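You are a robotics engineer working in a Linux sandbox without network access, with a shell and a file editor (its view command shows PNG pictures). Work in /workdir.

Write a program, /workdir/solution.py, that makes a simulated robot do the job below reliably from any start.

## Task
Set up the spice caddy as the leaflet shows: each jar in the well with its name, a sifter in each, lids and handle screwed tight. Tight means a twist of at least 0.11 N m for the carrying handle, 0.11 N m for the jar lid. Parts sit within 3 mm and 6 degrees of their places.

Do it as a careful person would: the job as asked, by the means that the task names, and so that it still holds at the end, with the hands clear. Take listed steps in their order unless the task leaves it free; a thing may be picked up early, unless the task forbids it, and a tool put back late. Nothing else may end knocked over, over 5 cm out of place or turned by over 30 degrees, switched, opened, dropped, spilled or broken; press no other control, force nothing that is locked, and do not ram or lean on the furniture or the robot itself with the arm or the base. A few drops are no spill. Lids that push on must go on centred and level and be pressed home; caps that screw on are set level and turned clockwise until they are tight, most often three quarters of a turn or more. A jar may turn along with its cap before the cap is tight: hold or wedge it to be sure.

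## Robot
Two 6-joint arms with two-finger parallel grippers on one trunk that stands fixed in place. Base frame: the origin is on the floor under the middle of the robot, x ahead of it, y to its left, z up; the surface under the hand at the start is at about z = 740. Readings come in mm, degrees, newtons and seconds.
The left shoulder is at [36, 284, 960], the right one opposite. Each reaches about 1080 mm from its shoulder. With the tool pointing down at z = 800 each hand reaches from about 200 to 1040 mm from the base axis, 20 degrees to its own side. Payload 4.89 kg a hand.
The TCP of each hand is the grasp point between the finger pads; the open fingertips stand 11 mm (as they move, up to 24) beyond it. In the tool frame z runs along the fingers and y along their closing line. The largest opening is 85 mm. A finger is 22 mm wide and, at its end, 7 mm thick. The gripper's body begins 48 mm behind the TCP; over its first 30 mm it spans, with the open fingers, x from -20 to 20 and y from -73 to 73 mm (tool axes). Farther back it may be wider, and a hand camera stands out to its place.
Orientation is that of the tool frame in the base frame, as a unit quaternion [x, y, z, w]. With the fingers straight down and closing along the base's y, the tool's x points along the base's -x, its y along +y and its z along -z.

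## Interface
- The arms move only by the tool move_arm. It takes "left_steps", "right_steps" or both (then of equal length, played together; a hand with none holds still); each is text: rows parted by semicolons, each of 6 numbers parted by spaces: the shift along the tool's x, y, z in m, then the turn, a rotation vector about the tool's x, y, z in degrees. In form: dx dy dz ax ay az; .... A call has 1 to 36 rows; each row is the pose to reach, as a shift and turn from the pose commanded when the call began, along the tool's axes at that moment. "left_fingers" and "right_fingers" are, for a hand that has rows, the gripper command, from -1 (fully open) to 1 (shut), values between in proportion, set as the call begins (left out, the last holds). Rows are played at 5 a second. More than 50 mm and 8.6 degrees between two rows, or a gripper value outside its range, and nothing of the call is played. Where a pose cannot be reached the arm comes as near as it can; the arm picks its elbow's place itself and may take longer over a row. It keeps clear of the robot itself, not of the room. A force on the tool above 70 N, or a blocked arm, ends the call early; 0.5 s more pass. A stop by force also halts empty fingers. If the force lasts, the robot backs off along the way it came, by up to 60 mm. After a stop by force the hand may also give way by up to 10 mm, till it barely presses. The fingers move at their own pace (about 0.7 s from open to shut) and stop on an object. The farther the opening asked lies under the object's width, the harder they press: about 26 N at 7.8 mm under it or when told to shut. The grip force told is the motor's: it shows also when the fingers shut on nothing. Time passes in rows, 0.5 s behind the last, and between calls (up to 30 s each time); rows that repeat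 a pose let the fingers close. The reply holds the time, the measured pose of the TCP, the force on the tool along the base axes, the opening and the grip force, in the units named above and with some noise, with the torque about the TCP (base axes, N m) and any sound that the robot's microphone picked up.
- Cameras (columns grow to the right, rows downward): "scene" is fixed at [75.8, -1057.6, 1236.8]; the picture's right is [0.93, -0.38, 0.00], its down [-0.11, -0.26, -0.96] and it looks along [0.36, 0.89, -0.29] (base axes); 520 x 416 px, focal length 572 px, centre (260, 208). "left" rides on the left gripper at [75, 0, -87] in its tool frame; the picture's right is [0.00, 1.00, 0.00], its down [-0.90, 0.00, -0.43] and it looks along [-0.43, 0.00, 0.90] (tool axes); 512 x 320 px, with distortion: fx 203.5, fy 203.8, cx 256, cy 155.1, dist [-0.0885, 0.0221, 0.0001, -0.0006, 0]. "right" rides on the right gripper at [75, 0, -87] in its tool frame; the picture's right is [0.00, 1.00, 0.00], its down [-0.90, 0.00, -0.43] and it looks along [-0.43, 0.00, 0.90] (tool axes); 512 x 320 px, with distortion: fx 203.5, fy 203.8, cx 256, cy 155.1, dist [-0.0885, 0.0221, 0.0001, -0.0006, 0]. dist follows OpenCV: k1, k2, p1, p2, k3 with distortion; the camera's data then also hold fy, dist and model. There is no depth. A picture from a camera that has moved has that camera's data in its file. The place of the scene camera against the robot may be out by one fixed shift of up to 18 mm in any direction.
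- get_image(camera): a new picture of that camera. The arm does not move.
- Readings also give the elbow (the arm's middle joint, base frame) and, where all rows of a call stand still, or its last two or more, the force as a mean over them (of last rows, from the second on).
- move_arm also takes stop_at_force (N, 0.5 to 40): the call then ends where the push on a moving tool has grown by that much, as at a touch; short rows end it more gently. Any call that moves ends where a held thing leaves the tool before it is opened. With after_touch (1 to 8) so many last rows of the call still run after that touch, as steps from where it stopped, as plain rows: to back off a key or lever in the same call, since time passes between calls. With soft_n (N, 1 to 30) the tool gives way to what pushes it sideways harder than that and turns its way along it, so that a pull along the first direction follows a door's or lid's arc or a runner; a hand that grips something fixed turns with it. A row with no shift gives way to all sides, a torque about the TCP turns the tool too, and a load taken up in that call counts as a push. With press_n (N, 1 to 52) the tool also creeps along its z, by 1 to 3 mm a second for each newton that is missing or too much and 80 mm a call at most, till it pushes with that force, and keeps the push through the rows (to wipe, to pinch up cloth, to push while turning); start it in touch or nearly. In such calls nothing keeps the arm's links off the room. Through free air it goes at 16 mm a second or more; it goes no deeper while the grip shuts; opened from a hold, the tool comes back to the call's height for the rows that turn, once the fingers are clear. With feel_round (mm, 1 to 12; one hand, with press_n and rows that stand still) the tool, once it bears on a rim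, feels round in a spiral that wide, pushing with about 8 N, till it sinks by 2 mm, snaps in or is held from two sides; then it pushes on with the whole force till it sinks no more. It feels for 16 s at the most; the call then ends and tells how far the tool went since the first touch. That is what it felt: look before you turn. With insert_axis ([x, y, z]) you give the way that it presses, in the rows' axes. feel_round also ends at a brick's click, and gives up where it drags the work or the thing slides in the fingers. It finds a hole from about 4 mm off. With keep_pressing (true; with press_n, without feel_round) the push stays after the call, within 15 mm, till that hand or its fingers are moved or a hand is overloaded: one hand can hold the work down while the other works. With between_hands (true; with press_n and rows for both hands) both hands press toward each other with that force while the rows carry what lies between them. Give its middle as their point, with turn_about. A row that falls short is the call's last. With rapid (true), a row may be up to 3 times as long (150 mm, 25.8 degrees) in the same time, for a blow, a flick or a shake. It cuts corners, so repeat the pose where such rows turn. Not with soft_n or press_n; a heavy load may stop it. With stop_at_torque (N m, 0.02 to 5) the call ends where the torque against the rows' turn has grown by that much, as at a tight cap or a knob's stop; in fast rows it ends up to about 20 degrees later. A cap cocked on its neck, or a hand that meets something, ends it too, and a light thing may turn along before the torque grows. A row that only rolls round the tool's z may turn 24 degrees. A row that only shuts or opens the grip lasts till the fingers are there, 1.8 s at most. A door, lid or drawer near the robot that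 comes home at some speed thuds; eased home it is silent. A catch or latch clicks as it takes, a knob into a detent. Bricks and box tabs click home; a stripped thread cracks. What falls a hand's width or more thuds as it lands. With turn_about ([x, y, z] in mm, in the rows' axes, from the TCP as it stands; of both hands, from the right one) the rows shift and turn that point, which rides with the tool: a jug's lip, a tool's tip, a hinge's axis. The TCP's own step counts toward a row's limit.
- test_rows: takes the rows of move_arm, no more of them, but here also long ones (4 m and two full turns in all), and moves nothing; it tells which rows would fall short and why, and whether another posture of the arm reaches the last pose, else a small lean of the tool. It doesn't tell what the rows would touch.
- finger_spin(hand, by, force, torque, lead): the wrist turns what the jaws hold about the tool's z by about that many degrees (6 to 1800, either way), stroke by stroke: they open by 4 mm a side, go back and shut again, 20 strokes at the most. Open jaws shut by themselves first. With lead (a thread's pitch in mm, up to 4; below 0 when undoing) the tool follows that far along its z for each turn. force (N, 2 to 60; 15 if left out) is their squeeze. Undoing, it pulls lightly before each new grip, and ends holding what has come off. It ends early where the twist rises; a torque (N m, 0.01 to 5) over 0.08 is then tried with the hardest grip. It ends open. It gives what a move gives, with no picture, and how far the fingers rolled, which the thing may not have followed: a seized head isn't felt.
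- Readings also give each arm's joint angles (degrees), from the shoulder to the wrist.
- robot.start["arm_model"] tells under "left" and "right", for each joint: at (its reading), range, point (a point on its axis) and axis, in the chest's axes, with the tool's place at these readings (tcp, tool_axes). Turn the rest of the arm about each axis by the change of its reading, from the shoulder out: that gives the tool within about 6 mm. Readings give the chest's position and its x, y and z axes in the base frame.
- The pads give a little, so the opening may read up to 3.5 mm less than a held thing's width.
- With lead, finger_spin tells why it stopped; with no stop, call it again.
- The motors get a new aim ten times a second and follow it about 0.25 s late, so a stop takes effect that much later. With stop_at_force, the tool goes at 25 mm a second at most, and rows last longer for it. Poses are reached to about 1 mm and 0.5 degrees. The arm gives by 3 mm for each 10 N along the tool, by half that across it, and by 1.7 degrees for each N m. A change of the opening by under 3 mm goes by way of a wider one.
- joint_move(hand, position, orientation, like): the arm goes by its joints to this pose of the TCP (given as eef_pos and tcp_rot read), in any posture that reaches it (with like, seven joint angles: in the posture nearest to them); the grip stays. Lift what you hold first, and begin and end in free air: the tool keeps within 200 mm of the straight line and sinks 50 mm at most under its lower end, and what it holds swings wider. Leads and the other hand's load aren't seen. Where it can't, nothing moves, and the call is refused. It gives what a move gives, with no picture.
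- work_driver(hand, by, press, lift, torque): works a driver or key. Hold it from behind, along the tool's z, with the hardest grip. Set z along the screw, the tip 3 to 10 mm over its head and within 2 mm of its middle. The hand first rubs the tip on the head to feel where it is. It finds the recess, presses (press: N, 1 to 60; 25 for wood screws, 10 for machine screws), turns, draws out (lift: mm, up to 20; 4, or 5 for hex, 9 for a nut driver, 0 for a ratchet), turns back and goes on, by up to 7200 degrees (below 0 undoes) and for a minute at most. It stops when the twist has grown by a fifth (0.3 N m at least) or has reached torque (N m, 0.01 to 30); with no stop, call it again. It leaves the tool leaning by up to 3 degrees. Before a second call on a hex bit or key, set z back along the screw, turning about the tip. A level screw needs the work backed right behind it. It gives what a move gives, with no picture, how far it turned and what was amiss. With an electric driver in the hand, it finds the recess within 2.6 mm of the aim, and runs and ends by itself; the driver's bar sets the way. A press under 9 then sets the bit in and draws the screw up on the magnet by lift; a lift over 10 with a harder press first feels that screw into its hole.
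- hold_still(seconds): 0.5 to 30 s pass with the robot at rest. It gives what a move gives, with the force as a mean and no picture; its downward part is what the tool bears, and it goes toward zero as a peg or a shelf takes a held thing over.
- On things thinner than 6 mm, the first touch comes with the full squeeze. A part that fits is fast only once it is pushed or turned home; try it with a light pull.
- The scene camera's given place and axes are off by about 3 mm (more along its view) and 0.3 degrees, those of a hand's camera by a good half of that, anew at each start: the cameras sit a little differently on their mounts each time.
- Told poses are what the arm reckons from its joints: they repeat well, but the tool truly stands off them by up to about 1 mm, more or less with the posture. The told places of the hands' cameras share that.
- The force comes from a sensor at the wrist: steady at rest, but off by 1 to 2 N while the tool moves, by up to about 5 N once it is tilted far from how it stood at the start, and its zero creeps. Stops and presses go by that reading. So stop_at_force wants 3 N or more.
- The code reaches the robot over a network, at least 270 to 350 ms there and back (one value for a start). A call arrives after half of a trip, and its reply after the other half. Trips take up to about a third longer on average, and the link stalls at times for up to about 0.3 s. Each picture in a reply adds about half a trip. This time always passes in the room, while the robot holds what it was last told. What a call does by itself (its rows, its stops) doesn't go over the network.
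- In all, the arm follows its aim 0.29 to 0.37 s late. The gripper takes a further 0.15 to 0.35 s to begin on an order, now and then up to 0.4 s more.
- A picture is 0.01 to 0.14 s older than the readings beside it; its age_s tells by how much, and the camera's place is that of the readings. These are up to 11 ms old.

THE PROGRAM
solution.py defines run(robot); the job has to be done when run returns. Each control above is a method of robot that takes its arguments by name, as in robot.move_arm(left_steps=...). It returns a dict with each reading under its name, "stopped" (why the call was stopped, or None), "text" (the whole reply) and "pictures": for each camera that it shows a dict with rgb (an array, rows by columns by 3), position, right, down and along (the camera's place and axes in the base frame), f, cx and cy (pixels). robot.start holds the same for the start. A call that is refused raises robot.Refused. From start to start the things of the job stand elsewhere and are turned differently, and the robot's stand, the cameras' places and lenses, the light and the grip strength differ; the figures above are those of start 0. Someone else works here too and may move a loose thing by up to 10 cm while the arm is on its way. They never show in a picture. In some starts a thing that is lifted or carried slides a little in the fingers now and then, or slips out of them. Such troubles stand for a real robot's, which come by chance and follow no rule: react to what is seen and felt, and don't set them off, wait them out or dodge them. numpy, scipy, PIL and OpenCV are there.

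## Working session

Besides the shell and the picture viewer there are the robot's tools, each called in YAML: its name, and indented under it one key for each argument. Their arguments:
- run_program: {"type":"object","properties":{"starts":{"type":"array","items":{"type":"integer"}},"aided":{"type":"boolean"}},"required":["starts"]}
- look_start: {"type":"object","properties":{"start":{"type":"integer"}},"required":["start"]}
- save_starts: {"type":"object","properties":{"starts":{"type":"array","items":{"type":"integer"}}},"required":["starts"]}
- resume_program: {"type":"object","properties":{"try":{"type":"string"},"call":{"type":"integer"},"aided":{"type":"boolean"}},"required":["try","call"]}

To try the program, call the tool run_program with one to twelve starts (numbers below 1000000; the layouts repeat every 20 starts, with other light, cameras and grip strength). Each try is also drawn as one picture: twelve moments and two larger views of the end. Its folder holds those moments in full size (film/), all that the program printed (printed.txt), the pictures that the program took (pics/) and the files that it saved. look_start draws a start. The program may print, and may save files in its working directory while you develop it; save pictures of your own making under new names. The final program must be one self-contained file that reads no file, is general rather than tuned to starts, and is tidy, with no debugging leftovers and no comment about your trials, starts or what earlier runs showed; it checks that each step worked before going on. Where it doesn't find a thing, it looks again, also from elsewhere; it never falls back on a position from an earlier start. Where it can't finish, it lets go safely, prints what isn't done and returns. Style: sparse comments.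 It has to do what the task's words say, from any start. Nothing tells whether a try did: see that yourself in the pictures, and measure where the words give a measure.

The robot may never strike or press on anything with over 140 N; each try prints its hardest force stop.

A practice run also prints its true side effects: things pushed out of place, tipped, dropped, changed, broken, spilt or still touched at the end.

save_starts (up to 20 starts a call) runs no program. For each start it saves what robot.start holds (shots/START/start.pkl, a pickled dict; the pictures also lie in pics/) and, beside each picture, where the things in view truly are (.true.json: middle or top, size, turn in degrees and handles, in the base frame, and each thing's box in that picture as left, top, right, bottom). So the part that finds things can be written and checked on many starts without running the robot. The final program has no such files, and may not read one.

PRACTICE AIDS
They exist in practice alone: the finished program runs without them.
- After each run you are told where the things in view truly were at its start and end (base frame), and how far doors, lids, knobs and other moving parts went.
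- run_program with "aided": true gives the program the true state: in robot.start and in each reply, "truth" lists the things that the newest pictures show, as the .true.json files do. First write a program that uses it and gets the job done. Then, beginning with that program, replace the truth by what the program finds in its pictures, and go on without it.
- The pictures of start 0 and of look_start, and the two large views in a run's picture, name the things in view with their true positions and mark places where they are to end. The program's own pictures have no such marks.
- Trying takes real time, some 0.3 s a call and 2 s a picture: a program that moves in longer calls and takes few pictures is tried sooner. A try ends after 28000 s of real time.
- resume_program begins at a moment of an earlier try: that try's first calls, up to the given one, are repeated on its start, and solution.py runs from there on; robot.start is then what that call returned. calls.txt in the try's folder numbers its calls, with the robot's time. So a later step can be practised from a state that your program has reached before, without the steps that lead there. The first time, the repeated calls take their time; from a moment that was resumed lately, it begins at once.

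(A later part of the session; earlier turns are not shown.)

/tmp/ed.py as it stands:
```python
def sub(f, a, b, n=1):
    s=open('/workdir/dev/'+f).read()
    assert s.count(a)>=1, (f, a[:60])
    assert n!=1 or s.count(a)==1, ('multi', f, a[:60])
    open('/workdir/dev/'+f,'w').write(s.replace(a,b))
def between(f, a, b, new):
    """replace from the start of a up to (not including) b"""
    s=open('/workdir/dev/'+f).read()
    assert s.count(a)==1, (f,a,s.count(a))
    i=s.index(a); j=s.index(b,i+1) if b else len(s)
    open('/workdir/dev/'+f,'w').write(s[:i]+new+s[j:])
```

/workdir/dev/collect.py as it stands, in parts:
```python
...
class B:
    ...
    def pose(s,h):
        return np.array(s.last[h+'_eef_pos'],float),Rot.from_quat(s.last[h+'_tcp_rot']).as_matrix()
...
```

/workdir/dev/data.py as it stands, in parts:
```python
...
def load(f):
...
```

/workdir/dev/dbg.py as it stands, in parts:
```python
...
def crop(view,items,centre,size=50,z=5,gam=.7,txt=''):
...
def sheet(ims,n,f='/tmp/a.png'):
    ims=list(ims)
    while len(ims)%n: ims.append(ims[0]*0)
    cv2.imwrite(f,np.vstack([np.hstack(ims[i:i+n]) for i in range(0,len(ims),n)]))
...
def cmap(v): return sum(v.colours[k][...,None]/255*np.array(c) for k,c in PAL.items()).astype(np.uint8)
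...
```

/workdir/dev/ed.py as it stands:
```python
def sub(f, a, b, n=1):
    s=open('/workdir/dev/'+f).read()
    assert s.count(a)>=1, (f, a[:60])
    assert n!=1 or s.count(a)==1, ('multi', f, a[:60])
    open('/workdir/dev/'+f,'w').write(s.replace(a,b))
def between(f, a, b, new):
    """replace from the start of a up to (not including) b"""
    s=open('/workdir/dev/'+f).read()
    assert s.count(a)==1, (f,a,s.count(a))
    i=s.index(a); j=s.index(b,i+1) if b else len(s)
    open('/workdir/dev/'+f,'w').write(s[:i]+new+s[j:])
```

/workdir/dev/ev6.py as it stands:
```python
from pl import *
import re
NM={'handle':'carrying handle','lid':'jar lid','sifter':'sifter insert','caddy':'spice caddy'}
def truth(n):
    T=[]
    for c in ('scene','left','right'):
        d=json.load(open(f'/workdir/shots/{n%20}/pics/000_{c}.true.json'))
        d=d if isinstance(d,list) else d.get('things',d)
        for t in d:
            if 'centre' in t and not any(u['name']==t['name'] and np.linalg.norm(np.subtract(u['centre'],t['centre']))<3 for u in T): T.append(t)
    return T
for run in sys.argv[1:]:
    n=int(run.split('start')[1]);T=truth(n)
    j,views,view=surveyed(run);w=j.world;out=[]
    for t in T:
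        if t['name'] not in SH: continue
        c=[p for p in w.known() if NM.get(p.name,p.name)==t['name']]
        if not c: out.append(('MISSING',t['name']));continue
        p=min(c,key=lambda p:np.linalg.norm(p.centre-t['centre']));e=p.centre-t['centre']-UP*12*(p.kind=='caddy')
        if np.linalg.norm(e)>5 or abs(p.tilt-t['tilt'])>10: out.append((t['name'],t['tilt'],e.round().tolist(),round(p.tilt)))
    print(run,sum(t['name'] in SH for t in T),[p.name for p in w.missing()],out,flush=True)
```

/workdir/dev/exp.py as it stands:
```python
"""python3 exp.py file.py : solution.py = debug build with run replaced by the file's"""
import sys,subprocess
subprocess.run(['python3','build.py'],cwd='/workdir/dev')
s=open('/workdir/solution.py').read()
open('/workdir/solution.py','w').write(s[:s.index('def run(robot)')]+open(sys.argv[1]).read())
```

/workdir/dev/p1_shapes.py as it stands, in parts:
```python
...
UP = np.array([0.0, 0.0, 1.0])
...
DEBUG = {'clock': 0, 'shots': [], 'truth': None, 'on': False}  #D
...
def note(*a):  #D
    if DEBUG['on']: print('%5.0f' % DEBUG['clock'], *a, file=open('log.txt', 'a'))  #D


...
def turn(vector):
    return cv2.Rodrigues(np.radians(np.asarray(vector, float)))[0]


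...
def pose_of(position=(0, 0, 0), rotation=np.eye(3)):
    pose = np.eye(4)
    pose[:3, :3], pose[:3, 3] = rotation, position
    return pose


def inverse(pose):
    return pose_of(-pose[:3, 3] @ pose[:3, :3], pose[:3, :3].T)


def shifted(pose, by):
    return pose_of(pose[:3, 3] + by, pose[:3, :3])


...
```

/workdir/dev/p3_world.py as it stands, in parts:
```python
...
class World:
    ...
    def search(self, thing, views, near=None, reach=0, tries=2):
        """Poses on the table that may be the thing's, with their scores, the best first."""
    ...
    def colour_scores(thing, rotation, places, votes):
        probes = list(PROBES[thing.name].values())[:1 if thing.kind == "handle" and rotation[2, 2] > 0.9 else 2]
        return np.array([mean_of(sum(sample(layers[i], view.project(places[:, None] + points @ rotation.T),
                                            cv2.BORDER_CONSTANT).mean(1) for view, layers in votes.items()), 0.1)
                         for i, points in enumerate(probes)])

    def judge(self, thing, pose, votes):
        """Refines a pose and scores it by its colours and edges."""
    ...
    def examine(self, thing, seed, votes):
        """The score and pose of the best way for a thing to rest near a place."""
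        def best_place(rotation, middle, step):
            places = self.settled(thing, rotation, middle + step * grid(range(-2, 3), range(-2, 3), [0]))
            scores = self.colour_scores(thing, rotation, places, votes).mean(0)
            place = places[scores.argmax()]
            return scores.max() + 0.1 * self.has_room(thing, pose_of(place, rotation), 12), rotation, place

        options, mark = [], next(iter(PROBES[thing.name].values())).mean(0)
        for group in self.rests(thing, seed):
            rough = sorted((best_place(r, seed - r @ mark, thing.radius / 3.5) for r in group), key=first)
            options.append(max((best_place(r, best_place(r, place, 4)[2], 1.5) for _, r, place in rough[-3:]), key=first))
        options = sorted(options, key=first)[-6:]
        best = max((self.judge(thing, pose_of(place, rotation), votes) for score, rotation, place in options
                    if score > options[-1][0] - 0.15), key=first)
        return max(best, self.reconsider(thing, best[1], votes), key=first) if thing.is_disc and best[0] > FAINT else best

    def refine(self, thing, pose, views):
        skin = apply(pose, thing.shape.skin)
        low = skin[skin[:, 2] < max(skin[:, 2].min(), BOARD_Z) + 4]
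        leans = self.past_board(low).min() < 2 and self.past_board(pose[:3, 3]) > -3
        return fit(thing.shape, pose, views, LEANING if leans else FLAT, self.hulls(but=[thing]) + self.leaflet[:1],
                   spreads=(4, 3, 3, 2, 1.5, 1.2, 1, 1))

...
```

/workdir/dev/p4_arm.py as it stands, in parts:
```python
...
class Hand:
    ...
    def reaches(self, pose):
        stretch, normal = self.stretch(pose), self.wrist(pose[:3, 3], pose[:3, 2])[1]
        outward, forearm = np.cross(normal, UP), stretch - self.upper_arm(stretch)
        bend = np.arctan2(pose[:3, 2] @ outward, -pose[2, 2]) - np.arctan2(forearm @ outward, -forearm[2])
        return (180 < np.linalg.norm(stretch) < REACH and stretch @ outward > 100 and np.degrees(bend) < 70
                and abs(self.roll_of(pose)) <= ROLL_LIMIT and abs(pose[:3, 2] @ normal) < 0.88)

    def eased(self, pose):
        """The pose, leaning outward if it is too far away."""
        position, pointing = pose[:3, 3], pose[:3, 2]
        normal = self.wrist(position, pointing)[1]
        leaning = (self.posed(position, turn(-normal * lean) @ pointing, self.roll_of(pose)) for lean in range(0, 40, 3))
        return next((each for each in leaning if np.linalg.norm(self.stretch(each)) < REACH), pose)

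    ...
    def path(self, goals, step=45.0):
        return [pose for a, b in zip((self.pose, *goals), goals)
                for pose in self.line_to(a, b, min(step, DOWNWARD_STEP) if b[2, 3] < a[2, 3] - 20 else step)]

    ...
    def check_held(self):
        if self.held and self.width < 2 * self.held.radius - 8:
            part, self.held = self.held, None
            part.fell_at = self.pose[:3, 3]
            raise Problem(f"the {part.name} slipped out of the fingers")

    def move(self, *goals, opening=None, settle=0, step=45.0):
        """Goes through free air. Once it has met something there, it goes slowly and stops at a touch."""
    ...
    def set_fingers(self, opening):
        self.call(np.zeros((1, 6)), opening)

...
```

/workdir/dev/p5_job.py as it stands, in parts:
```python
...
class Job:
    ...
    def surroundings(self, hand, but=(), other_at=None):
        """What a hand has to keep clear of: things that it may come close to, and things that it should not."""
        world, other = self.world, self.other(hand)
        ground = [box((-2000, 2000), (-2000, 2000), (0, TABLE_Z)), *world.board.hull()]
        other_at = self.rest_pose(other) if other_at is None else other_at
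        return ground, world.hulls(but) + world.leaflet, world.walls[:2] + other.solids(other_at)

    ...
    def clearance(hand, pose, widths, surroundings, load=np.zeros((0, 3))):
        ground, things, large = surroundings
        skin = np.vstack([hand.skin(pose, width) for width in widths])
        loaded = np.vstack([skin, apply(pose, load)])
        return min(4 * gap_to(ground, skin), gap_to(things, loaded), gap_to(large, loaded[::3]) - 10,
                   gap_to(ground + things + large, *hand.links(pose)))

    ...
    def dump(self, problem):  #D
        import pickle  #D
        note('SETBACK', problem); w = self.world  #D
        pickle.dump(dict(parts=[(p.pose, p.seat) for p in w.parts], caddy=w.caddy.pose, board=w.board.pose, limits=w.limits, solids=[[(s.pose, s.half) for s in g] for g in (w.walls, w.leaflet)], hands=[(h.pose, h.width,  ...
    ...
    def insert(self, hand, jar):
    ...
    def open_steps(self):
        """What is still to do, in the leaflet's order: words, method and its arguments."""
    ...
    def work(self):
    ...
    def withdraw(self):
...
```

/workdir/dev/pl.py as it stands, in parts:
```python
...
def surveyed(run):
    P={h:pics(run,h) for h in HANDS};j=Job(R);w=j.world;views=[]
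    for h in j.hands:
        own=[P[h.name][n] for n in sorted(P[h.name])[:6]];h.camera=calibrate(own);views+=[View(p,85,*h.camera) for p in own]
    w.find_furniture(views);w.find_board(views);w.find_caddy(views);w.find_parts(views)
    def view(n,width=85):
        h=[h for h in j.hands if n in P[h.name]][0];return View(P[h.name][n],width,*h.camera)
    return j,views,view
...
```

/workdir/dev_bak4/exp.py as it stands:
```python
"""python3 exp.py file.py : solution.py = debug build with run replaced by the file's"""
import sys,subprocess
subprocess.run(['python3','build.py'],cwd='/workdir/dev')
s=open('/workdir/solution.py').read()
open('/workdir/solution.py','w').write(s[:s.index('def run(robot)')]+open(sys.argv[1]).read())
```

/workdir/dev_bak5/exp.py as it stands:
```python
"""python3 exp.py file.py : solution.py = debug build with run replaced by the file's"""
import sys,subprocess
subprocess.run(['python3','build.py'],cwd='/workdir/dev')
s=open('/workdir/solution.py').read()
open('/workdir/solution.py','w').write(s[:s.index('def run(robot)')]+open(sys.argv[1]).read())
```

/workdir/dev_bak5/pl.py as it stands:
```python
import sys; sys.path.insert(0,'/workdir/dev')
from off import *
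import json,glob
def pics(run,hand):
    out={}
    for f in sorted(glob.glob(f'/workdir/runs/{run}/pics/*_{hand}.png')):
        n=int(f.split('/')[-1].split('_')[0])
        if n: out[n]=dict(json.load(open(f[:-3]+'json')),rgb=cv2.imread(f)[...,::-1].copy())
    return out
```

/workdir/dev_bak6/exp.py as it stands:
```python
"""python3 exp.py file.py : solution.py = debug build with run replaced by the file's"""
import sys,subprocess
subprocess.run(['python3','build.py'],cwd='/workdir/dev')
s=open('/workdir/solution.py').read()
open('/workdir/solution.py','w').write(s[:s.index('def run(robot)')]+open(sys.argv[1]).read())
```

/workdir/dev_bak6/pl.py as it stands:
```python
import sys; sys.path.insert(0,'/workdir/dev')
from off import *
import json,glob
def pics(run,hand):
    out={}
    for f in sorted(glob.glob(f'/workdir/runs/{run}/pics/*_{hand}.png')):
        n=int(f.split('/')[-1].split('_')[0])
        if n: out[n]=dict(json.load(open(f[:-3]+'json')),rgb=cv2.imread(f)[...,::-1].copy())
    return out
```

```bash
cd /workdir/dev; cat > /tmp/t.py <<'EOF'
import sys; sys.path.insert(0,"/workdir/dev")
from pl import *
import p3_world
j,views,view=surveyed('028_start107');w=j.world
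T=json.load(open('/workdir/shots/7/pics/000_scene.true.json'))['things']
g=[t for t in T if 'garlic' in t['name']];print(g)
p=[p for p in w.jars if p.spice=='garlic'][0]
p3_world.VERBOSE=True
print([(round(s,3),P[:3,3]) for s,P in w.search(p,views,tries=3)])
c=np.array(g[0]['centre'],float)
vs=sorted(views,key=lambda v:np.linalg.norm(v.eye-c))[:6]
sheet([crop(v,[],c,40,4) for v in vs],3)
EOF
python3 /tmp/t.py
```

```text
[{'name': 'garlic jar', 'centre': [636.0, 500.0, 762.0], 'size': [44.0, 44.0, 100.0], 'yaw': -90.0, 'tilt': 90, 'foot_top_z': [740.0, 784.0], 'box': [119, 194, 149, 218]}]
     garlic jar [631.82 501.76 762.00] [ 0.46  0.89 -0.00] 0.68 0.16 1017
     garlic jar [635.82 515.25 762.01] [ 0.15 -0.99  0.00] 0.65 0.17 1270
     garlic jar [637.64 507.33 762.01] [-0.03 -1.00  0.00] 0.67 0.22 1251
     garlic jar [635.54 517.32 762.00] [-0.27  0.96 -0.00] 0.73 0.16 990
     garlic jar [633.07 495.71 790.00] [-0.00 -0.00  1.00] 0.74 0.14 1109
     garlic jar [637.27 517.88 762.00] [0.01 1.00 0.00] 0.74 0.21 976
     garlic jar [805.53  96.48 802.00] [-0.00 -0.00  1.00] 0.20 0.32 292
     garlic jar [805.71  99.72 802.00] [0.00 0.00 1.00] 0.46 0.60 91
     garlic jar [1076.95  332.09  762.00] [-0.86 -0.51  0.00] 0.08 0.04 321
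     garlic jar [1084.64  321.37  762.00] [ 0.42 -0.91 -0.00] 0.07 0.03 281
     garlic jar [1078.90  329.20  762.00] [-0.33  0.94  0.00] 0.08 0.04 291
     garlic jar [1076.08  346.08  762.00] [-0.54  0.84 -0.00] 0.06 0.03 364
     garlic jar [1078.82  323.61  790.00] [-0.00  0.00  1.00] 0.08 0.03 305
     garlic jar [1069.48  323.79  790.00] [-0.00  0.00  1.00] 0.08 0.02 299
[(np.float64(0.035), array([637.64, 507.33, 762.01])), (np.float64(0.0), array([805.53,  96.48, 802.00])), (np.float64(-0.008), array([1076.08,  346.08,  762.00]))]
```

View /tmp/a.png

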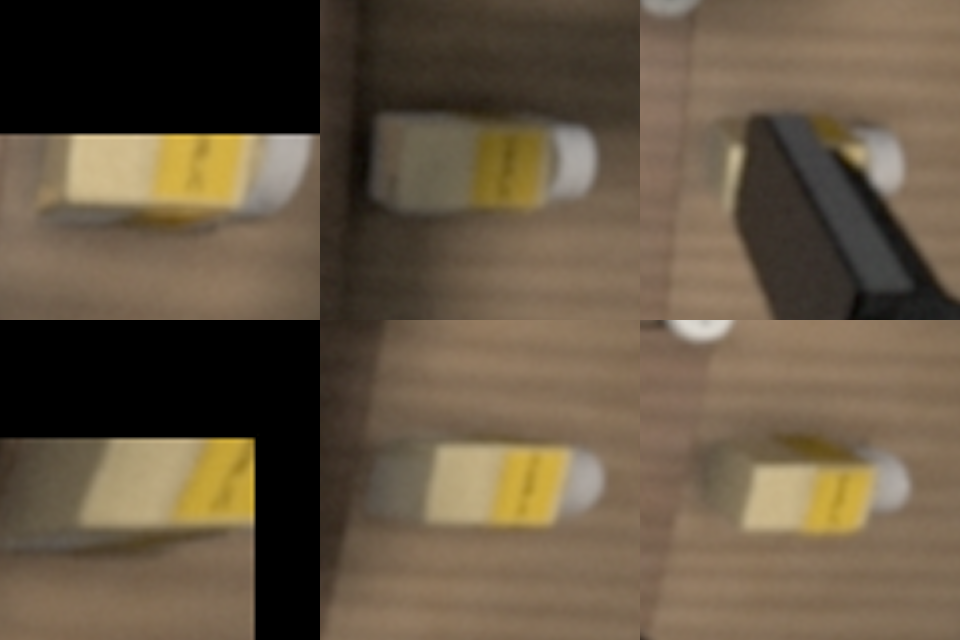

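```bash
cd /workdir/dev; cat >> /tmp/t.py <<'EOF'
P=pose_of(c,turn((90,0,0)))
print(P[:3,2],[h.camera for h in j.hands])
Q,a,n=w.refine(p,P,vs[:5]);print(Q[:3,3],a,n)
for v in vs: print(v.eye, w.refine(p,P,[v])[0][:3,3], w.refine(p,P,[v])[1:])
sheet([crop(v,[(p.shape,P)],c,40,4) for v in vs],3)
EOF
python3 /tmp/t.py | tail -9; cat p2_views.py
```

```text
       [  0.00,  -0.43,   0.90, -88.76],
       [  0.00,   0.00,   0.00,   1.00]]), array([0.45, 0.02, 4.54], dtype=float32))]
[637.51 507.27 762.01] 0.2090366553515753 1003
[ 724.48  311.48 1158.74] [633.70 505.25 762.00] (np.float64(0.24281207460901733), 174)
[ 580.12  309.68 1170.38] [636.27 504.24 762.00] (np.float64(0.2321087681734096), 293)
[ 420.82  309.27 1171.49] [636.22 500.38 762.00] (np.float64(0.13635840104359886), 63)
[ 724.57  100.28 1158.44] [633.57 507.27 762.00] (np.float64(0.18809386234861167), 172)
[ 580.12   98.77 1170.28] [638.30 507.54 762.00] (np.float64(0.25001729343824736), 305)
[ 420.53  101.09 1170.98] [638.00 506.98 762.00] (np.float64(0.244609751092014), 299)
from p1_shapes import *  #D


# ---------------------------------------------------------------- pictures

NOMINAL_MOUNT = pose_of((75, 0, -87), np.stack([[0, 1, 0], [-0.9029, 0, -0.4299], [-0.4299, 0, 0.9029]], 1))

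PALM_ROW = 276
NARROW = (3, 3, 2, 2, 1.5, 1.2, 1, 1)
# Name, weight, middle and spread of (warmth, greenness, lightness), in logs, against the table's wood.
COLOURS = (
    ("wood", 1.63, (0.04, 0.01, -0.50), (0.059, 0.043, 0.40)),
    ("wood", 2.46, (-0.01, -0.06, -0.03), (0.050, 0.014, 0.14)),
    ("wood", 1.91, (0.02, 0.02, 0.10), (0.042, 0.015, 0.15)),
    ("bamboo", 0.45, (0.43, 0.24, -0.45), (0.150, 0.080, 0.32)),
    ("bamboo", 0.29, (0.32, 0.23, 0.21), (0.047, 0.033, 0.17)),
    ("bamboo", 0.26, (0.20, 0.20, 0.46), (0.074, 0.048, 0.11)),
    ("pale", 0.32, (0.15, 0.16, -0.45), (0.129, 0.065, 0.21)),
    ("pale", 0.68, (-0.06, 0.14, 0.41), (0.116, 0.067, 0.20)),
    ("dark", 0.32, (-0.13, -0.04, -1.08), (0.171, 0.055, 0.38)),
    ("dark", 0.68, (-0.34, -0.03, -0.27), (0.059, 0.016, 0.31)),
    ("white", 0.41, (-0.34, 0.01, 0.19), (0.043, 0.018, 0.36)),
    ("white", 0.59, (-0.38, 0.00, 0.76), (0.041, 0.016, 0.10)),
    ("red", 0.61, (0.43, -0.48, -0.57), (0.262, 0.192, 0.43)),
    ("red", 0.39, (0.56, -0.66, 0.06), (0.059, 0.126, 0.10)),
    ("green", 0.71, (-0.10, 0.64, -0.53), (0.130, 0.270, 0.42)),
    ("green", 0.29, (-0.22, 0.95, 0.08), (0.061, 0.094, 0.10)),
    ("blue", 1.00, (-0.95, -0.19, -0.38), (0.200, 0.035, 0.49)),
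    ("yellow", 0.49, (1.21, 0.99, -0.75), (0.162, 0.136, 0.21)),
    ("yellow", 0.51, (0.73, 0.72, 0.13), (0.195, 0.125, 0.43)),
)


def colour_features(image):
    red, green, blue = cv2.split(np.log(cv2.GaussianBlur(np.asarray(image, np.float32), (0, 0), 0.7) + 6))
    return np.stack([red - blue, 2 * green - red - blue, (red + green + blue) / 3])


class View:
    """A picture of a hand's camera. The camera's axes are right, down and along."""

    def __init__(self, picture, width, mount=NOMINAL_MOUNT, wood=None):
        self.image = np.asarray(picture["rgb"], np.float32)
        axes = np.stack([picture[name] for name in ("right", "down", "along")], 1)
        self.tool = pose_of(picture["position"], turn(turn_vector(axes))) @ inverse(NOMINAL_MOUNT)
        self.pose = self.tool @ mount
        self.focal = np.array([picture["f"], picture.get("fy", picture["f"])])
        self.centre = np.array([picture["cx"], picture["cy"]]) - 0.5
        self.distortion = picture.get("dist", np.zeros(5))
        self.wood, self.masks = wood, None
        self.blockers = [solid.placed(self.tool) for solid in gripper_solids(round(width))]

    @property
    def eye(self):
        return self.pose[:3, 3]

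    def colours(self):
        """For each colour, how likely each pixel is of it."""
        features, odds = colour_features(self.image), {}
        for name, weight, middle, spread in COLOURS:
            far = sum(((f - float(w + m)) / s) ** 2 for f, w, m, s in zip(features, self.wood, middle, spread))
            odds[name] = odds.get(name, 1e-6) + float(weight / np.prod(spread)) * (1 + far / 12) ** -8
        total = sum(odds.values())
        return {name: (255 * part / total).astype(np.uint8) for name, part in odds.items()}

    def rays(self):
        """The lines of sight of the picture at half its size."""
        rows, columns = self.image.shape[:2]
        pixels = (grid(np.arange(0.5, rows, 2), np.arange(0.5, columns, 2))[:, ::-1] - self.centre) / self.focal
        flat = cv2.undistortPoints(pixels[:, None].copy(), np.eye(3), np.asarray(self.distortion))[:, 0]
        return (unit(np.column_stack([flat, np.ones(len(flat))])) @ self.pose[:3, :3].T).astype(np.float32)

    def cover(self, solids, grow=2.0):
        """The pixels whose lines of sight meet any of the solids above the table."""
        met = np.zeros(len(self.rays), bool)
        for solid in solids:
            way = solid.pose[:3, 3] - self.eye
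            clear = way @ way - np.sum((solid.half + grow) ** 2)
            near = ~met & (self.rays @ way.astype(np.float32) > (np.sqrt(clear) if clear > 0 else -np.inf))
            if near.any():
                rays = self.rays[near]
                ends = self.eye + rays * (self.eye[2] - TABLE_Z + 5) / np.maximum(-rays[:, 2:], 0.05)
                met[near] = solid.entry(self.eye, ends, grow) < 1
        return met.reshape(len(self.image) // 2, -1).repeat(2, 0).repeat(2, 1)

    def free(self):
        free = ~self.cover(self.blockers)
        free[PALM_ROW:] = False
        return free

    def project(self, points):
        p = (points - self.eye) @ self.pose[:3, :3]
        depth = np.maximum(p[..., 2], 1e-3)
        x, y = np.clip(p[..., 0] / depth, -3, 3), np.clip(p[..., 1] / depth, -3, 3)
        k1, k2, p1, p2 = self.distortion[:4]
        r = x * x + y * y
        gain = 1 + k1 * r + k2 * r * r
        bent = [x * gain + 2 * p1 * x * y + p2 * (r + 2 * x * x), y * gain + p1 * (r + 2 * y * y) + 2 * p2 * x * y]
        return np.stack(bent, -1) * self.focal + self.centre

    def shows(self, points, solids=(), grow=2.0):
        pixels = self.project(points)
        inside = ((pixels > 3) & (pixels < (self.image.shape[1] - 4, PALM_ROW))).all(1)
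        inside[inside] = ~hidden([*self.blockers, *solids], self.eye, points[inside], grow)
        return inside


def sample(image, pixels, border=cv2.BORDER_REPLICATE):
    return cv2.remap(image, pixels.astype(np.float32), None, cv2.INTER_LINEAR, borderMode=border)


def visible_edges(shape, pose, view, others):
    edges = shape.outline(apply(inverse(pose), view.eye))
    return edges[view.shows(apply(pose, edges[:, :3]), others)]


def edge_profiles(view, pose, edges, offsets):
    """The contrast at offsets (pixels) across each edge, and the edges' normals in the picture."""
    points = apply(pose, edges[:, :3])
    pixels = view.project(points)
    tangent = unit(view.project(points + 0.1 * edges[:, 3:6] @ pose[:3, :3].T) - pixels)
    normal = tangent[:, ::-1] * (1, -1)
    lighter = np.sign(((view.project(points + 0.1 * edges[:, 6:] @ pose[:3, :3].T) - pixels) * normal).sum(1))
    places = pixels[:, None] + offsets[:, None] * normal[:, None]
    before, after = (sum(sample(view.image, places + (side * normal + along * tangent)[:, None])
                         for along in (-1, 0, 1)) / 3 for side in (-0.7, 0.7))
    change, level = after - before, (after + before) / 2 + 12
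    brightness = (change * unit(level)).sum(2)
    tint = np.linalg.norm(change - brightness[..., None] * unit(level), axis=2)
    contrast = np.hypot(brightness, 2.5 * tint) / np.linalg.norm(level.mean(1), axis=1)[:, None]
    contrast[change[..., 2] * lighter[:, None] < 0] = 0
    return contrast, normal


def match_edges(view, pose, edges, spread):
    """For each edge: its distance (pixels) to the likeliest one in the picture, a weight and the normal."""
    offsets = np.arange(-np.ceil(2 * spread + 1), np.ceil(2 * spread + 1) + 0.1, 0.5)
    contrast, normal = edge_profiles(view, pose, edges, offsets)
    left, middle, right = contrast[:, :-2], contrast[:, 1:-1], contrast[:, 2:]
    merit = middle * ((middle >= left) & (middle > right)) * np.exp(-0.5 * (offsets[1:-1] / spread) ** 2)
    best = np.arange(len(edges)), merit.argmax(1)
    a, b, c = left[best], middle[best], right[best]
    gap = offsets[best[1] + 1] + 0.25 * np.clip((c - a) / np.maximum(2 * b - a - c, 1e-6), -1, 1)
    return gap, (merit[best] > 0) * b ** 2 / (b ** 2 + 0.15 ** 2), normal


def fit(shape, pose, views, freedom, others=(), axes=np.eye(3), spreads=NARROW):
    """Moves a pose until the shape's edges lie on those of the pictures.

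    freedom holds the expected errors of the pose along and about the given axes.
    Returns the pose, the share of edges that agree and the number of edges in sight.
    """
    stiffness = np.diag(1 / np.square(freedom))
    moved, agree = np.zeros(6), np.zeros(0)
    for number, spread in enumerate(spreads):
        if number % 4 == 0:
            seen = [(view, visible_edges(shape, pose, view, others)) for view in views]
            seen = [(view, edges) for view, edges in seen if len(edges) > 3]
        if not seen:
            return pose, 0.0, 0
        rows = []
        for view, edges in seen:
            gap, weight, normal = match_edges(view, pose, edges, spread)
            points = apply(pose, edges[:, :3])
            slope = ((view.project(points[:, None] + 0.1 * np.eye(3)) - view.project(points)[:, None])
                     * normal[:, None]).sum(2) / 0.1
            across = np.linalg.norm(np.cross(unit(points - view.eye), edges[:, 3:6] @ pose[:3, :3].T), axis=1)
            lever = np.radians(np.cross(points - pose[:3, 3], slope))
            rows.append(np.column_stack([slope @ axes, lever @ axes, gap, weight * across, across]))
        rows = np.vstack(rows)
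        slope, gap, weight, step = rows[:, :6], rows[:, 6], rows[:, 7], np.zeros(6)
        for _ in range(4):
            trust = weight / (1 + ((gap - slope @ step) / (0.7 * spread)) ** 2) ** 2
            step = np.linalg.solve(slope.T * trust @ slope + stiffness, slope.T * trust @ gap - stiffness @ moved)
        moved += step
        pose = pose_of(pose[:3, 3] + axes @ step[:3], turn(axes @ step[3:]) @ pose[:3, :3])
        agree = weight * np.exp(-0.5 * ((gap - slope @ step) / 0.8) ** 2)
    return pose, agree.sum() / rows[:, 8].sum(), len(agree)


def fit_holes(pose, view, reach=5.0):
    """Shifts a sifter in its own plane onto the holes in the picture. Returns the pose and how dark they are."""
    light = np.log(cv2.GaussianBlur(view.image.mean(2), (0, 0), 1.0) + 6)
    dark = cv2.morphologyEx(light, cv2.MORPH_BLACKHAT, np.ones((9, 9))) * view.free()
    steps = np.arange(-reach, reach + 0.1, 0.25)
    shifts, found = grid(steps, steps, [0]), []
    for angle in range(0, 60, 3):
        holes = np.array([7 * UP] + [7 * UP + 9.6 * heading(angle + 60 * i) for i in range(6)])
        values = sample(dark, view.project(apply(pose, shifts[:, None] + holes)), cv2.BORDER_CONSTANT)
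        merit = np.sqrt(values).sum(1)
        found.append((merit.max(), shifts[merit.argmax()], holes))
    _, shift, holes = max(found, key=first)
    pose = pose @ pose_of(shift)
    at, between = (sample(dark, view.project(apply(pose, points))[None])[0] for points in (holes, (holes[0] + holes[1:]) / 2))
    return pose, np.median(at) - np.median(between)


def hollowness(pose, view):
    """How much darker a lid's upper end is just inside its rim than on it, along a quarter of the way round."""
    light = np.log(view.image.mean(2) + 10)
    rim, inside = (sample(light, view.project(apply(pose, [circle(radius, 12, count=96)[:, :3] for radius in radii]))).mean(0)
                   for radii in ((19.7, 20.2, 20.7), (15.5, 16.5, 17.5)))
    return np.sort((rim - inside).reshape(12, -1).mean(1))[-3]


def fit_collar(pose, view):
    """Swings a held handle about its knob onto the steel collar in the picture. Returns the pose and the contrast."""
    coolness = np.clip(view.wood[0] - colour_features(view.image)[0], -0.15, 0.4).astype(np.float32)
    front, knob = bearing(apply(inverse(pose), view.eye)), apply(pose, UP * 60)

    def arcs(radius, z, start, end):
        return [UP * z + radius * heading(front + side * angle) for angle in range(start, end, 15) for side in (-1, 1)]

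    collar = arcs(8.5, -59, 7, 115)
    around = arcs(12.5, -67, 22, 100) + arcs(12.5, -55, 97, 145) + arcs(3, -55, 7, 90)
    poses = [pose_of(knob, turn(view.tool[:3, 1] * angle)) @ shifted(pose, -knob) for angle in np.arange(-20, 20, 0.1)]
    on, off = (sample(coolness, view.project(np.array([apply(each, points) for each in poses]))).mean(1)
               for points in (collar, around))
    return poses[(on - off).argmax()], (on - off).max()


def calibrate(pictures):
    """A camera's pose on its hand, from the open finger pads, and the colour it gives the table."""
    view = View(dict(pictures[0], rgb=np.mean([p["rgb"] for p in pictures], 0)), 85)
    view.pose, view.blockers = NOMINAL_MOUNT, []
    pads = fit(pad_shape(), np.eye(4), [view], (3, 3, 3, 0.2, 0.02, 0.2))[0]
    above_fingers = np.vstack([p["rgb"][:len(p["rgb"]) * 11 // 20] for p in pictures])
    return inverse(pads) @ NOMINAL_MOUNT, np.median(colour_features(above_fingers), (1, 2))
```

View /tmp/a.png

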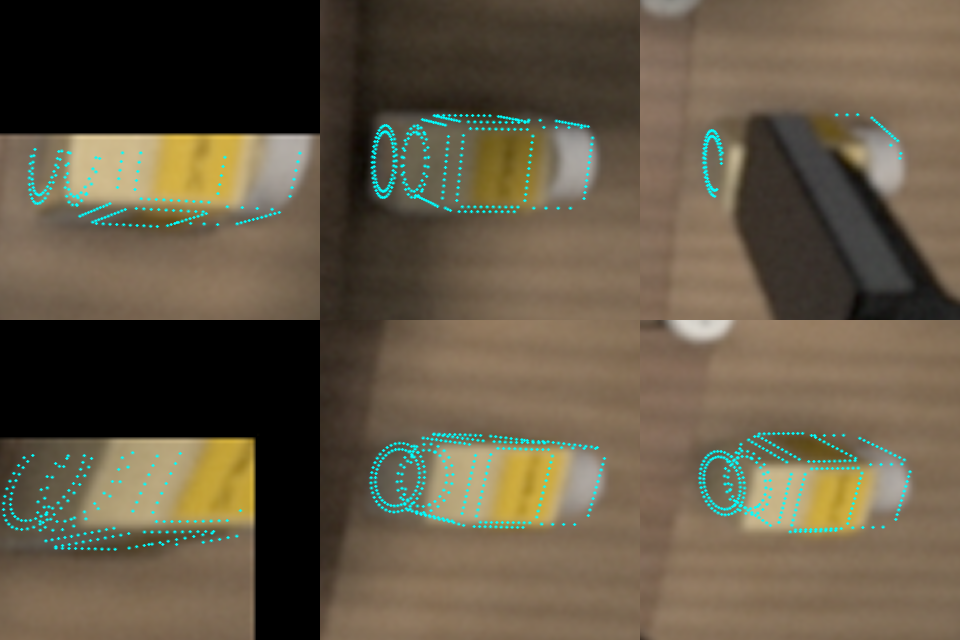

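```bash
cd /workdir/dev; cat > /tmp/t.py <<'EOF'
import sys; sys.path.insert(0,"/workdir/dev")
from pl import *
import p3_world
j,views,view=surveyed('028_start107');w=j.world
p=[p for p in w.jars if p.spice=='garlic'][0]
c=np.array([636,500,762.])
vs=sorted(views,key=lambda v:np.linalg.norm(v.eye-c))[:6]
votes=w.votes(p,vs[:5])
for d in (-9,-6,-3,0,3,6,9,12):
    P=pose_of(c+(0,d,0),turn((-90,0,0)));s,Q=w.judge(p,P,votes);print(d,s,Q[:3,3],w.colour_scores(p,P[:3,:3],P[None,:3,3],votes).ravel())
ims=[]
for v in vs:
    u=copy.copy(v);u.image=cmap(v)[...,::-1].astype(np.float32);ims.append(crop(u,[],c,40,4,1))
sheet(ims,3)
EOF
python3 /tmp/t.py | tail -9; grep -n "def jar_shape" -A22 p1_shapes.py; grep -n "CONTENTS\s*=" -B2 -A2 p1_shapes.py
```

```text
-9 0.10277854217476011 [636.91 501.31 762.00] [0.55 0.33]
-6 0.10323906562909305 [636.92 501.34 762.00] [0.60 0.40]
-3 0.10389495500854165 [636.92 501.39 762.00] [0.64 0.48]
0 0.10403083414000344 [636.91 501.42 762.00] [0.67 0.52]
3 0.10343226083839763 [636.92 501.45 762.00] [0.68 0.56]
6 0.10358538828533657 [636.91 501.49 762.00] [0.69 0.61]
9 0.10357289192510992 [636.91 501.52 762.00] [0.69 0.62]
12 0.10408884504222522 [636.91 501.57 762.00] [0.71 0.61]
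263:def jar_shape(spice):
264-    solids = [box((-20, 20), (-20, 20), (-47, 26), CONTENTS[spice]), cylinder(14, 26, 33, CONTENTS[spice])]
265-    edges = [circle(18.2, 50, -1), circle(15, 50, 1), circle(18.2, 34, -1, count=24), circle(15, 34.3, 1, count=24)]
266-    side = np.vstack([loop([(22, -19, -15.2), (22, 19, -15.2), (22, 19, 19.5), (22, -19, 19.5)]),
267-                      line((20, -18, -47), (20, 18, -47)), line((20, -18, 26), (20, 18, 26)),
268-                      line((19.9, 19.9, -47), (19.9, 19.9, -15), step=6)])
269-    for angle in (0, 90, 180, 270):
270-        label = box((21, 22), (-19, 19), (-15.5, 18.5), LABELS[spice])
271-        solids.append(label.placed(pose_of(rotation=turn(UP * angle))))
272-        edges.append(turned(side, angle))
273-    return Shape(solids, edges, [box((-22, 22), (-22, 22), (-50, 32)), cylinder(18.2, 32, 50)])
274-
275-
276-def sifter_shape():
277-    edges = [circle(17.5, 7, -1), circle(17.5, -1, -1), circle(14.25, -7, -1, count=20)]
278-    return Shape([cylinder(17.5, -1, 7, "white"), cylinder(14.25, -7, -1, "white")], edges, tone=-1)
279-
280-
281-def lid_shape():
282-    return Shape([cylinder(22, -12, 12, "dark")], [circle(22, 12), circle(22, -12)])
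283-
284-
285-def board_shape():
21-WELLS = {"pepper": 126.0, "garlic": 52.0, "chives": -52.0, "paprika": -126.0}
22-LABELS = {"pepper": "blue", "garlic": "yellow", "chives": "green", "paprika": "red"}
23:CONTENTS = {"pepper": "dark", "garlic": "pale", "chives": "green", "paprika": "red"}
24-DEBUG = {'clock': 0, 'shots': [], 'truth': None, 'on': False}  #D
25-np.set_printoptions(suppress=True, precision=1, linewidth=200, floatmode='fixed')  #D
```

View /tmp/a.png

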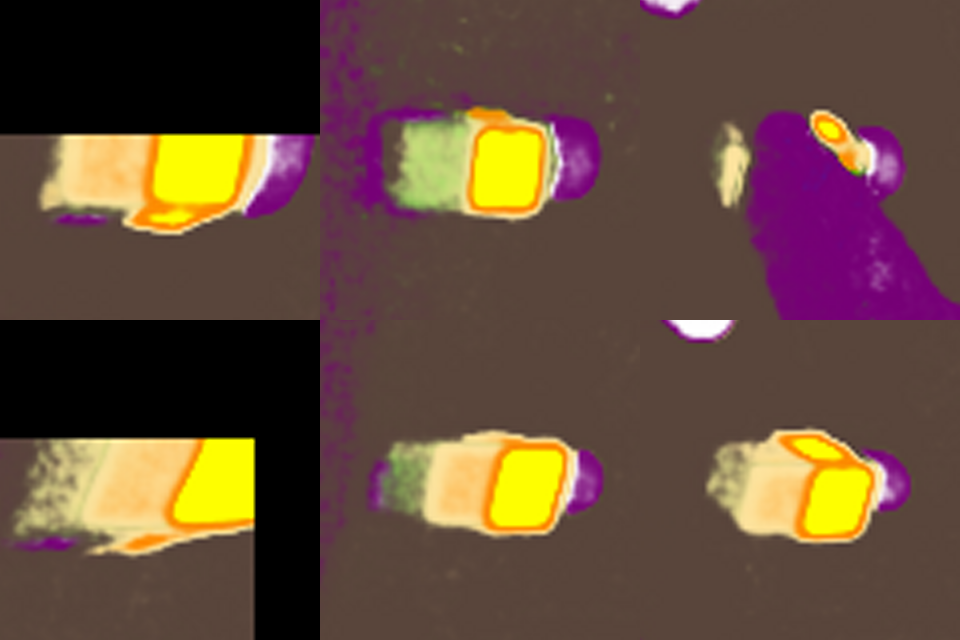

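```bash
cd /workdir/dev; python3 - <<'EOF'
from ed import *
sub('p3_world.py','''        best = max((self.judge(thing, pose_of(place, rotation), votes) for score, rotation, place in options
                    if score > options[-1][0] - 0.15), key=first)
''','''        starts = [pose_of(place + slide * rotation[:, 2], rotation) for score, rotation, place in options
                  for slide in ((0, -12, 12) if thing.kind == "jar" and rotation[2, 2] < 0.5 else (0,))
                  if score > options[-1][0] - 0.15]
        best = max((self.judge(thing, start, votes) for start in starts), key=first)
''')
EOF
cat > x_j.py <<'EOF'
def run(robot):
    import pickle
    DEBUG['on']=True
    job=Job(robot);w=job.world;rng=np.random.default_rng(int(abs(robot.start['left_eef_pos'][0])*10)+int(robot.start['pictures']['left']['rgb'].sum()%1000))
    when={'sifter':[int(rng.integers(0,2)),int(rng.integers(2,4))],'lid':[int(rng.integers(0,4))]};askew=[int(rng.integers(0,4))]
    low=job.lower_into;plan=job.plan_pick
    def lower_into(hand,seat):
        k=hand.held.kind;n=sum(p.seat is not None for p in w.parts if p.kind==k)
        if n in when.get(k,()):
            when[k].remove(n);hand.held.failures=0
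            x=np.sign(seat[0,3])*(rng.choice([89,89,22]) if k=='sifter' else 89)+rng.choice([-1,1])*rng.uniform(3,7)
            h=(150 if abs(x)<40 else 100)+rng.uniform(10,30)
            s=seat.copy();s[:3,3]=(x,rng.normal(0,3),h+10*(k=='lid')+20*(abs(x)<40))
            goal=w.caddy.pose@s@inverse(hand.grip)
            hand.move(shifted(goal,UP*max(hand.pose[2,3]-goal[2,3],0)),goal,settle=2,step=25);note('INJECT drop',k,x,h)
            hand.set_fingers(2*hand.held.radius+12);hand.move(hand.eased(shifted(hand.pose,UP*60)));hand.set_fingers(0);hand.check_held()
        return low(hand,seat)
    job.lower_into=lower_into
    for hand in job.hands:
        def close_on(part,opening,hand=hand,orig=hand.close_on):
            n=sum(p.seat is not None for p in w.lids)
            if part.kind=='lid' and part.seat is None and n in askew and part.tilt<5 and hand.pose[2,2]<-.99:
                for sg in rng.permutation([-1,1]):
                    a=sg*rng.uniform(12,22);c=pose_of(part.centre);p=hand.pose
                    q=c@pose_of(rotation=turn(p[:3,1]*a))@inverse(c)@p
                    if hand.reaches(q) and job.clearance(hand,q,[opening],job.surroundings(hand,but=[part]))>2:
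                        askew.remove(n);note('INJECT askew',a)
                        hand.move(q,settle=1,step=10);orig(part,opening);hand.move(shifted(q,UP*15),shifted(p,UP*15),step=10);part.pose=shifted(part.pose,UP*15)
                        return
            orig(part,opening)
        hand.close_on=close_on
    try: job.work();job.withdraw()
    finally: pickle.dump(DEBUG['shots'],open('shots.pkl','wb'))
    todo = [step[0] for step in job.open_steps()]
    print(f"Not done: {'; '.join(todo)}." if todo else "The spice caddy is set up.")
EOF
(OMP_NUM_THREADS=1 python3 ev6.py 028_start107 028_start110 028_start104 028_start102 > /tmp/e6a.txt 2>&1; cat /tmp/e6a.txt) & head -30 ev4.py; wait
```

```text
import os; os.environ['OMP_NUM_THREADS']=os.environ['OPENBLAS_NUM_THREADS']='1'
import sys; sys.path.insert(0,"/workdir/dev")
from off import *
import re,glob,time,multiprocessing as mp
cv2.setNumThreads(1)
NM={'handle':'carrying handle','lid':'jar lid','sifter':'sifter insert'}
def cases():
    out=[]
    for d in sorted(glob.glob('/workdir/runs/02[0-9]_*')):
        if not os.path.exists(d+'/log.txt'): continue
        L=open(d+'/log.txt').read().split('\n');sh=None
        for i,l in enumerate(L):
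            m=re.match(r'\s*(\d+) SETBACK the (handle|\w+ jar) slipped',l)
            if m:
                f=[x for k in (0,1) if os.path.exists(x:=f'{d}/state{int(m[1])-k}.pkl')]
                if not f: continue
                sh=sh or pickle.load(open(d+'/shots.pkl','rb'))
                n=[int(q[1]) for x in L[i:] if (q:=re.match(r'\s*\d+ pic (\d+)',x))][:3]
                t=[t for k in n for t in sh[k]['truth'] or [] if t['name']==NM.get(m[2],m[2])]
                if len(t)>1 and t[-1]['centre'][2]>700 and np.allclose(t[0]['centre'],t[-1]['centre'],atol=2):
                    h=sh[n[0]]['hand']
                    out.append(dict(f=f[0],name=m[2],pics=[sh[k] for k in n],cam=calibrate([s for s in sh[:12] if s['hand']==h]),t=t[-1]))
    return out
def setup(c):
    job=state(c['f']);w=job.world;views=[View(p,p['width'],*c['cam']) for p in c['pics']]
    part=[p for p in w.parts if p.name==c['name']][0];w.track_caddy(*views)
    return job,w,views,part,np.mean([v.tool[:3,3] for v in views],0)
def one(c):
    job,w,views,part,near=setup(c);t=c['t'];t0=time.time()
    seat=job.seat_for(part,part)
028_start107 14 [] []
028_start110 14 [] [('carrying handle', 87, [-1.0, -5.0, 1.0], 87)]
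028_start104 14 [] [('chives jar', 0, [3.0, -2.0, -3.0], 0)]
028_start102 14 [] []
```

```bash
cd /workdir/dev; python3 exp.py x_j.py; (nohup python3 ev4.py > /tmp/ev4.txt 2>&1 &)
```

```text
2177 lines
```

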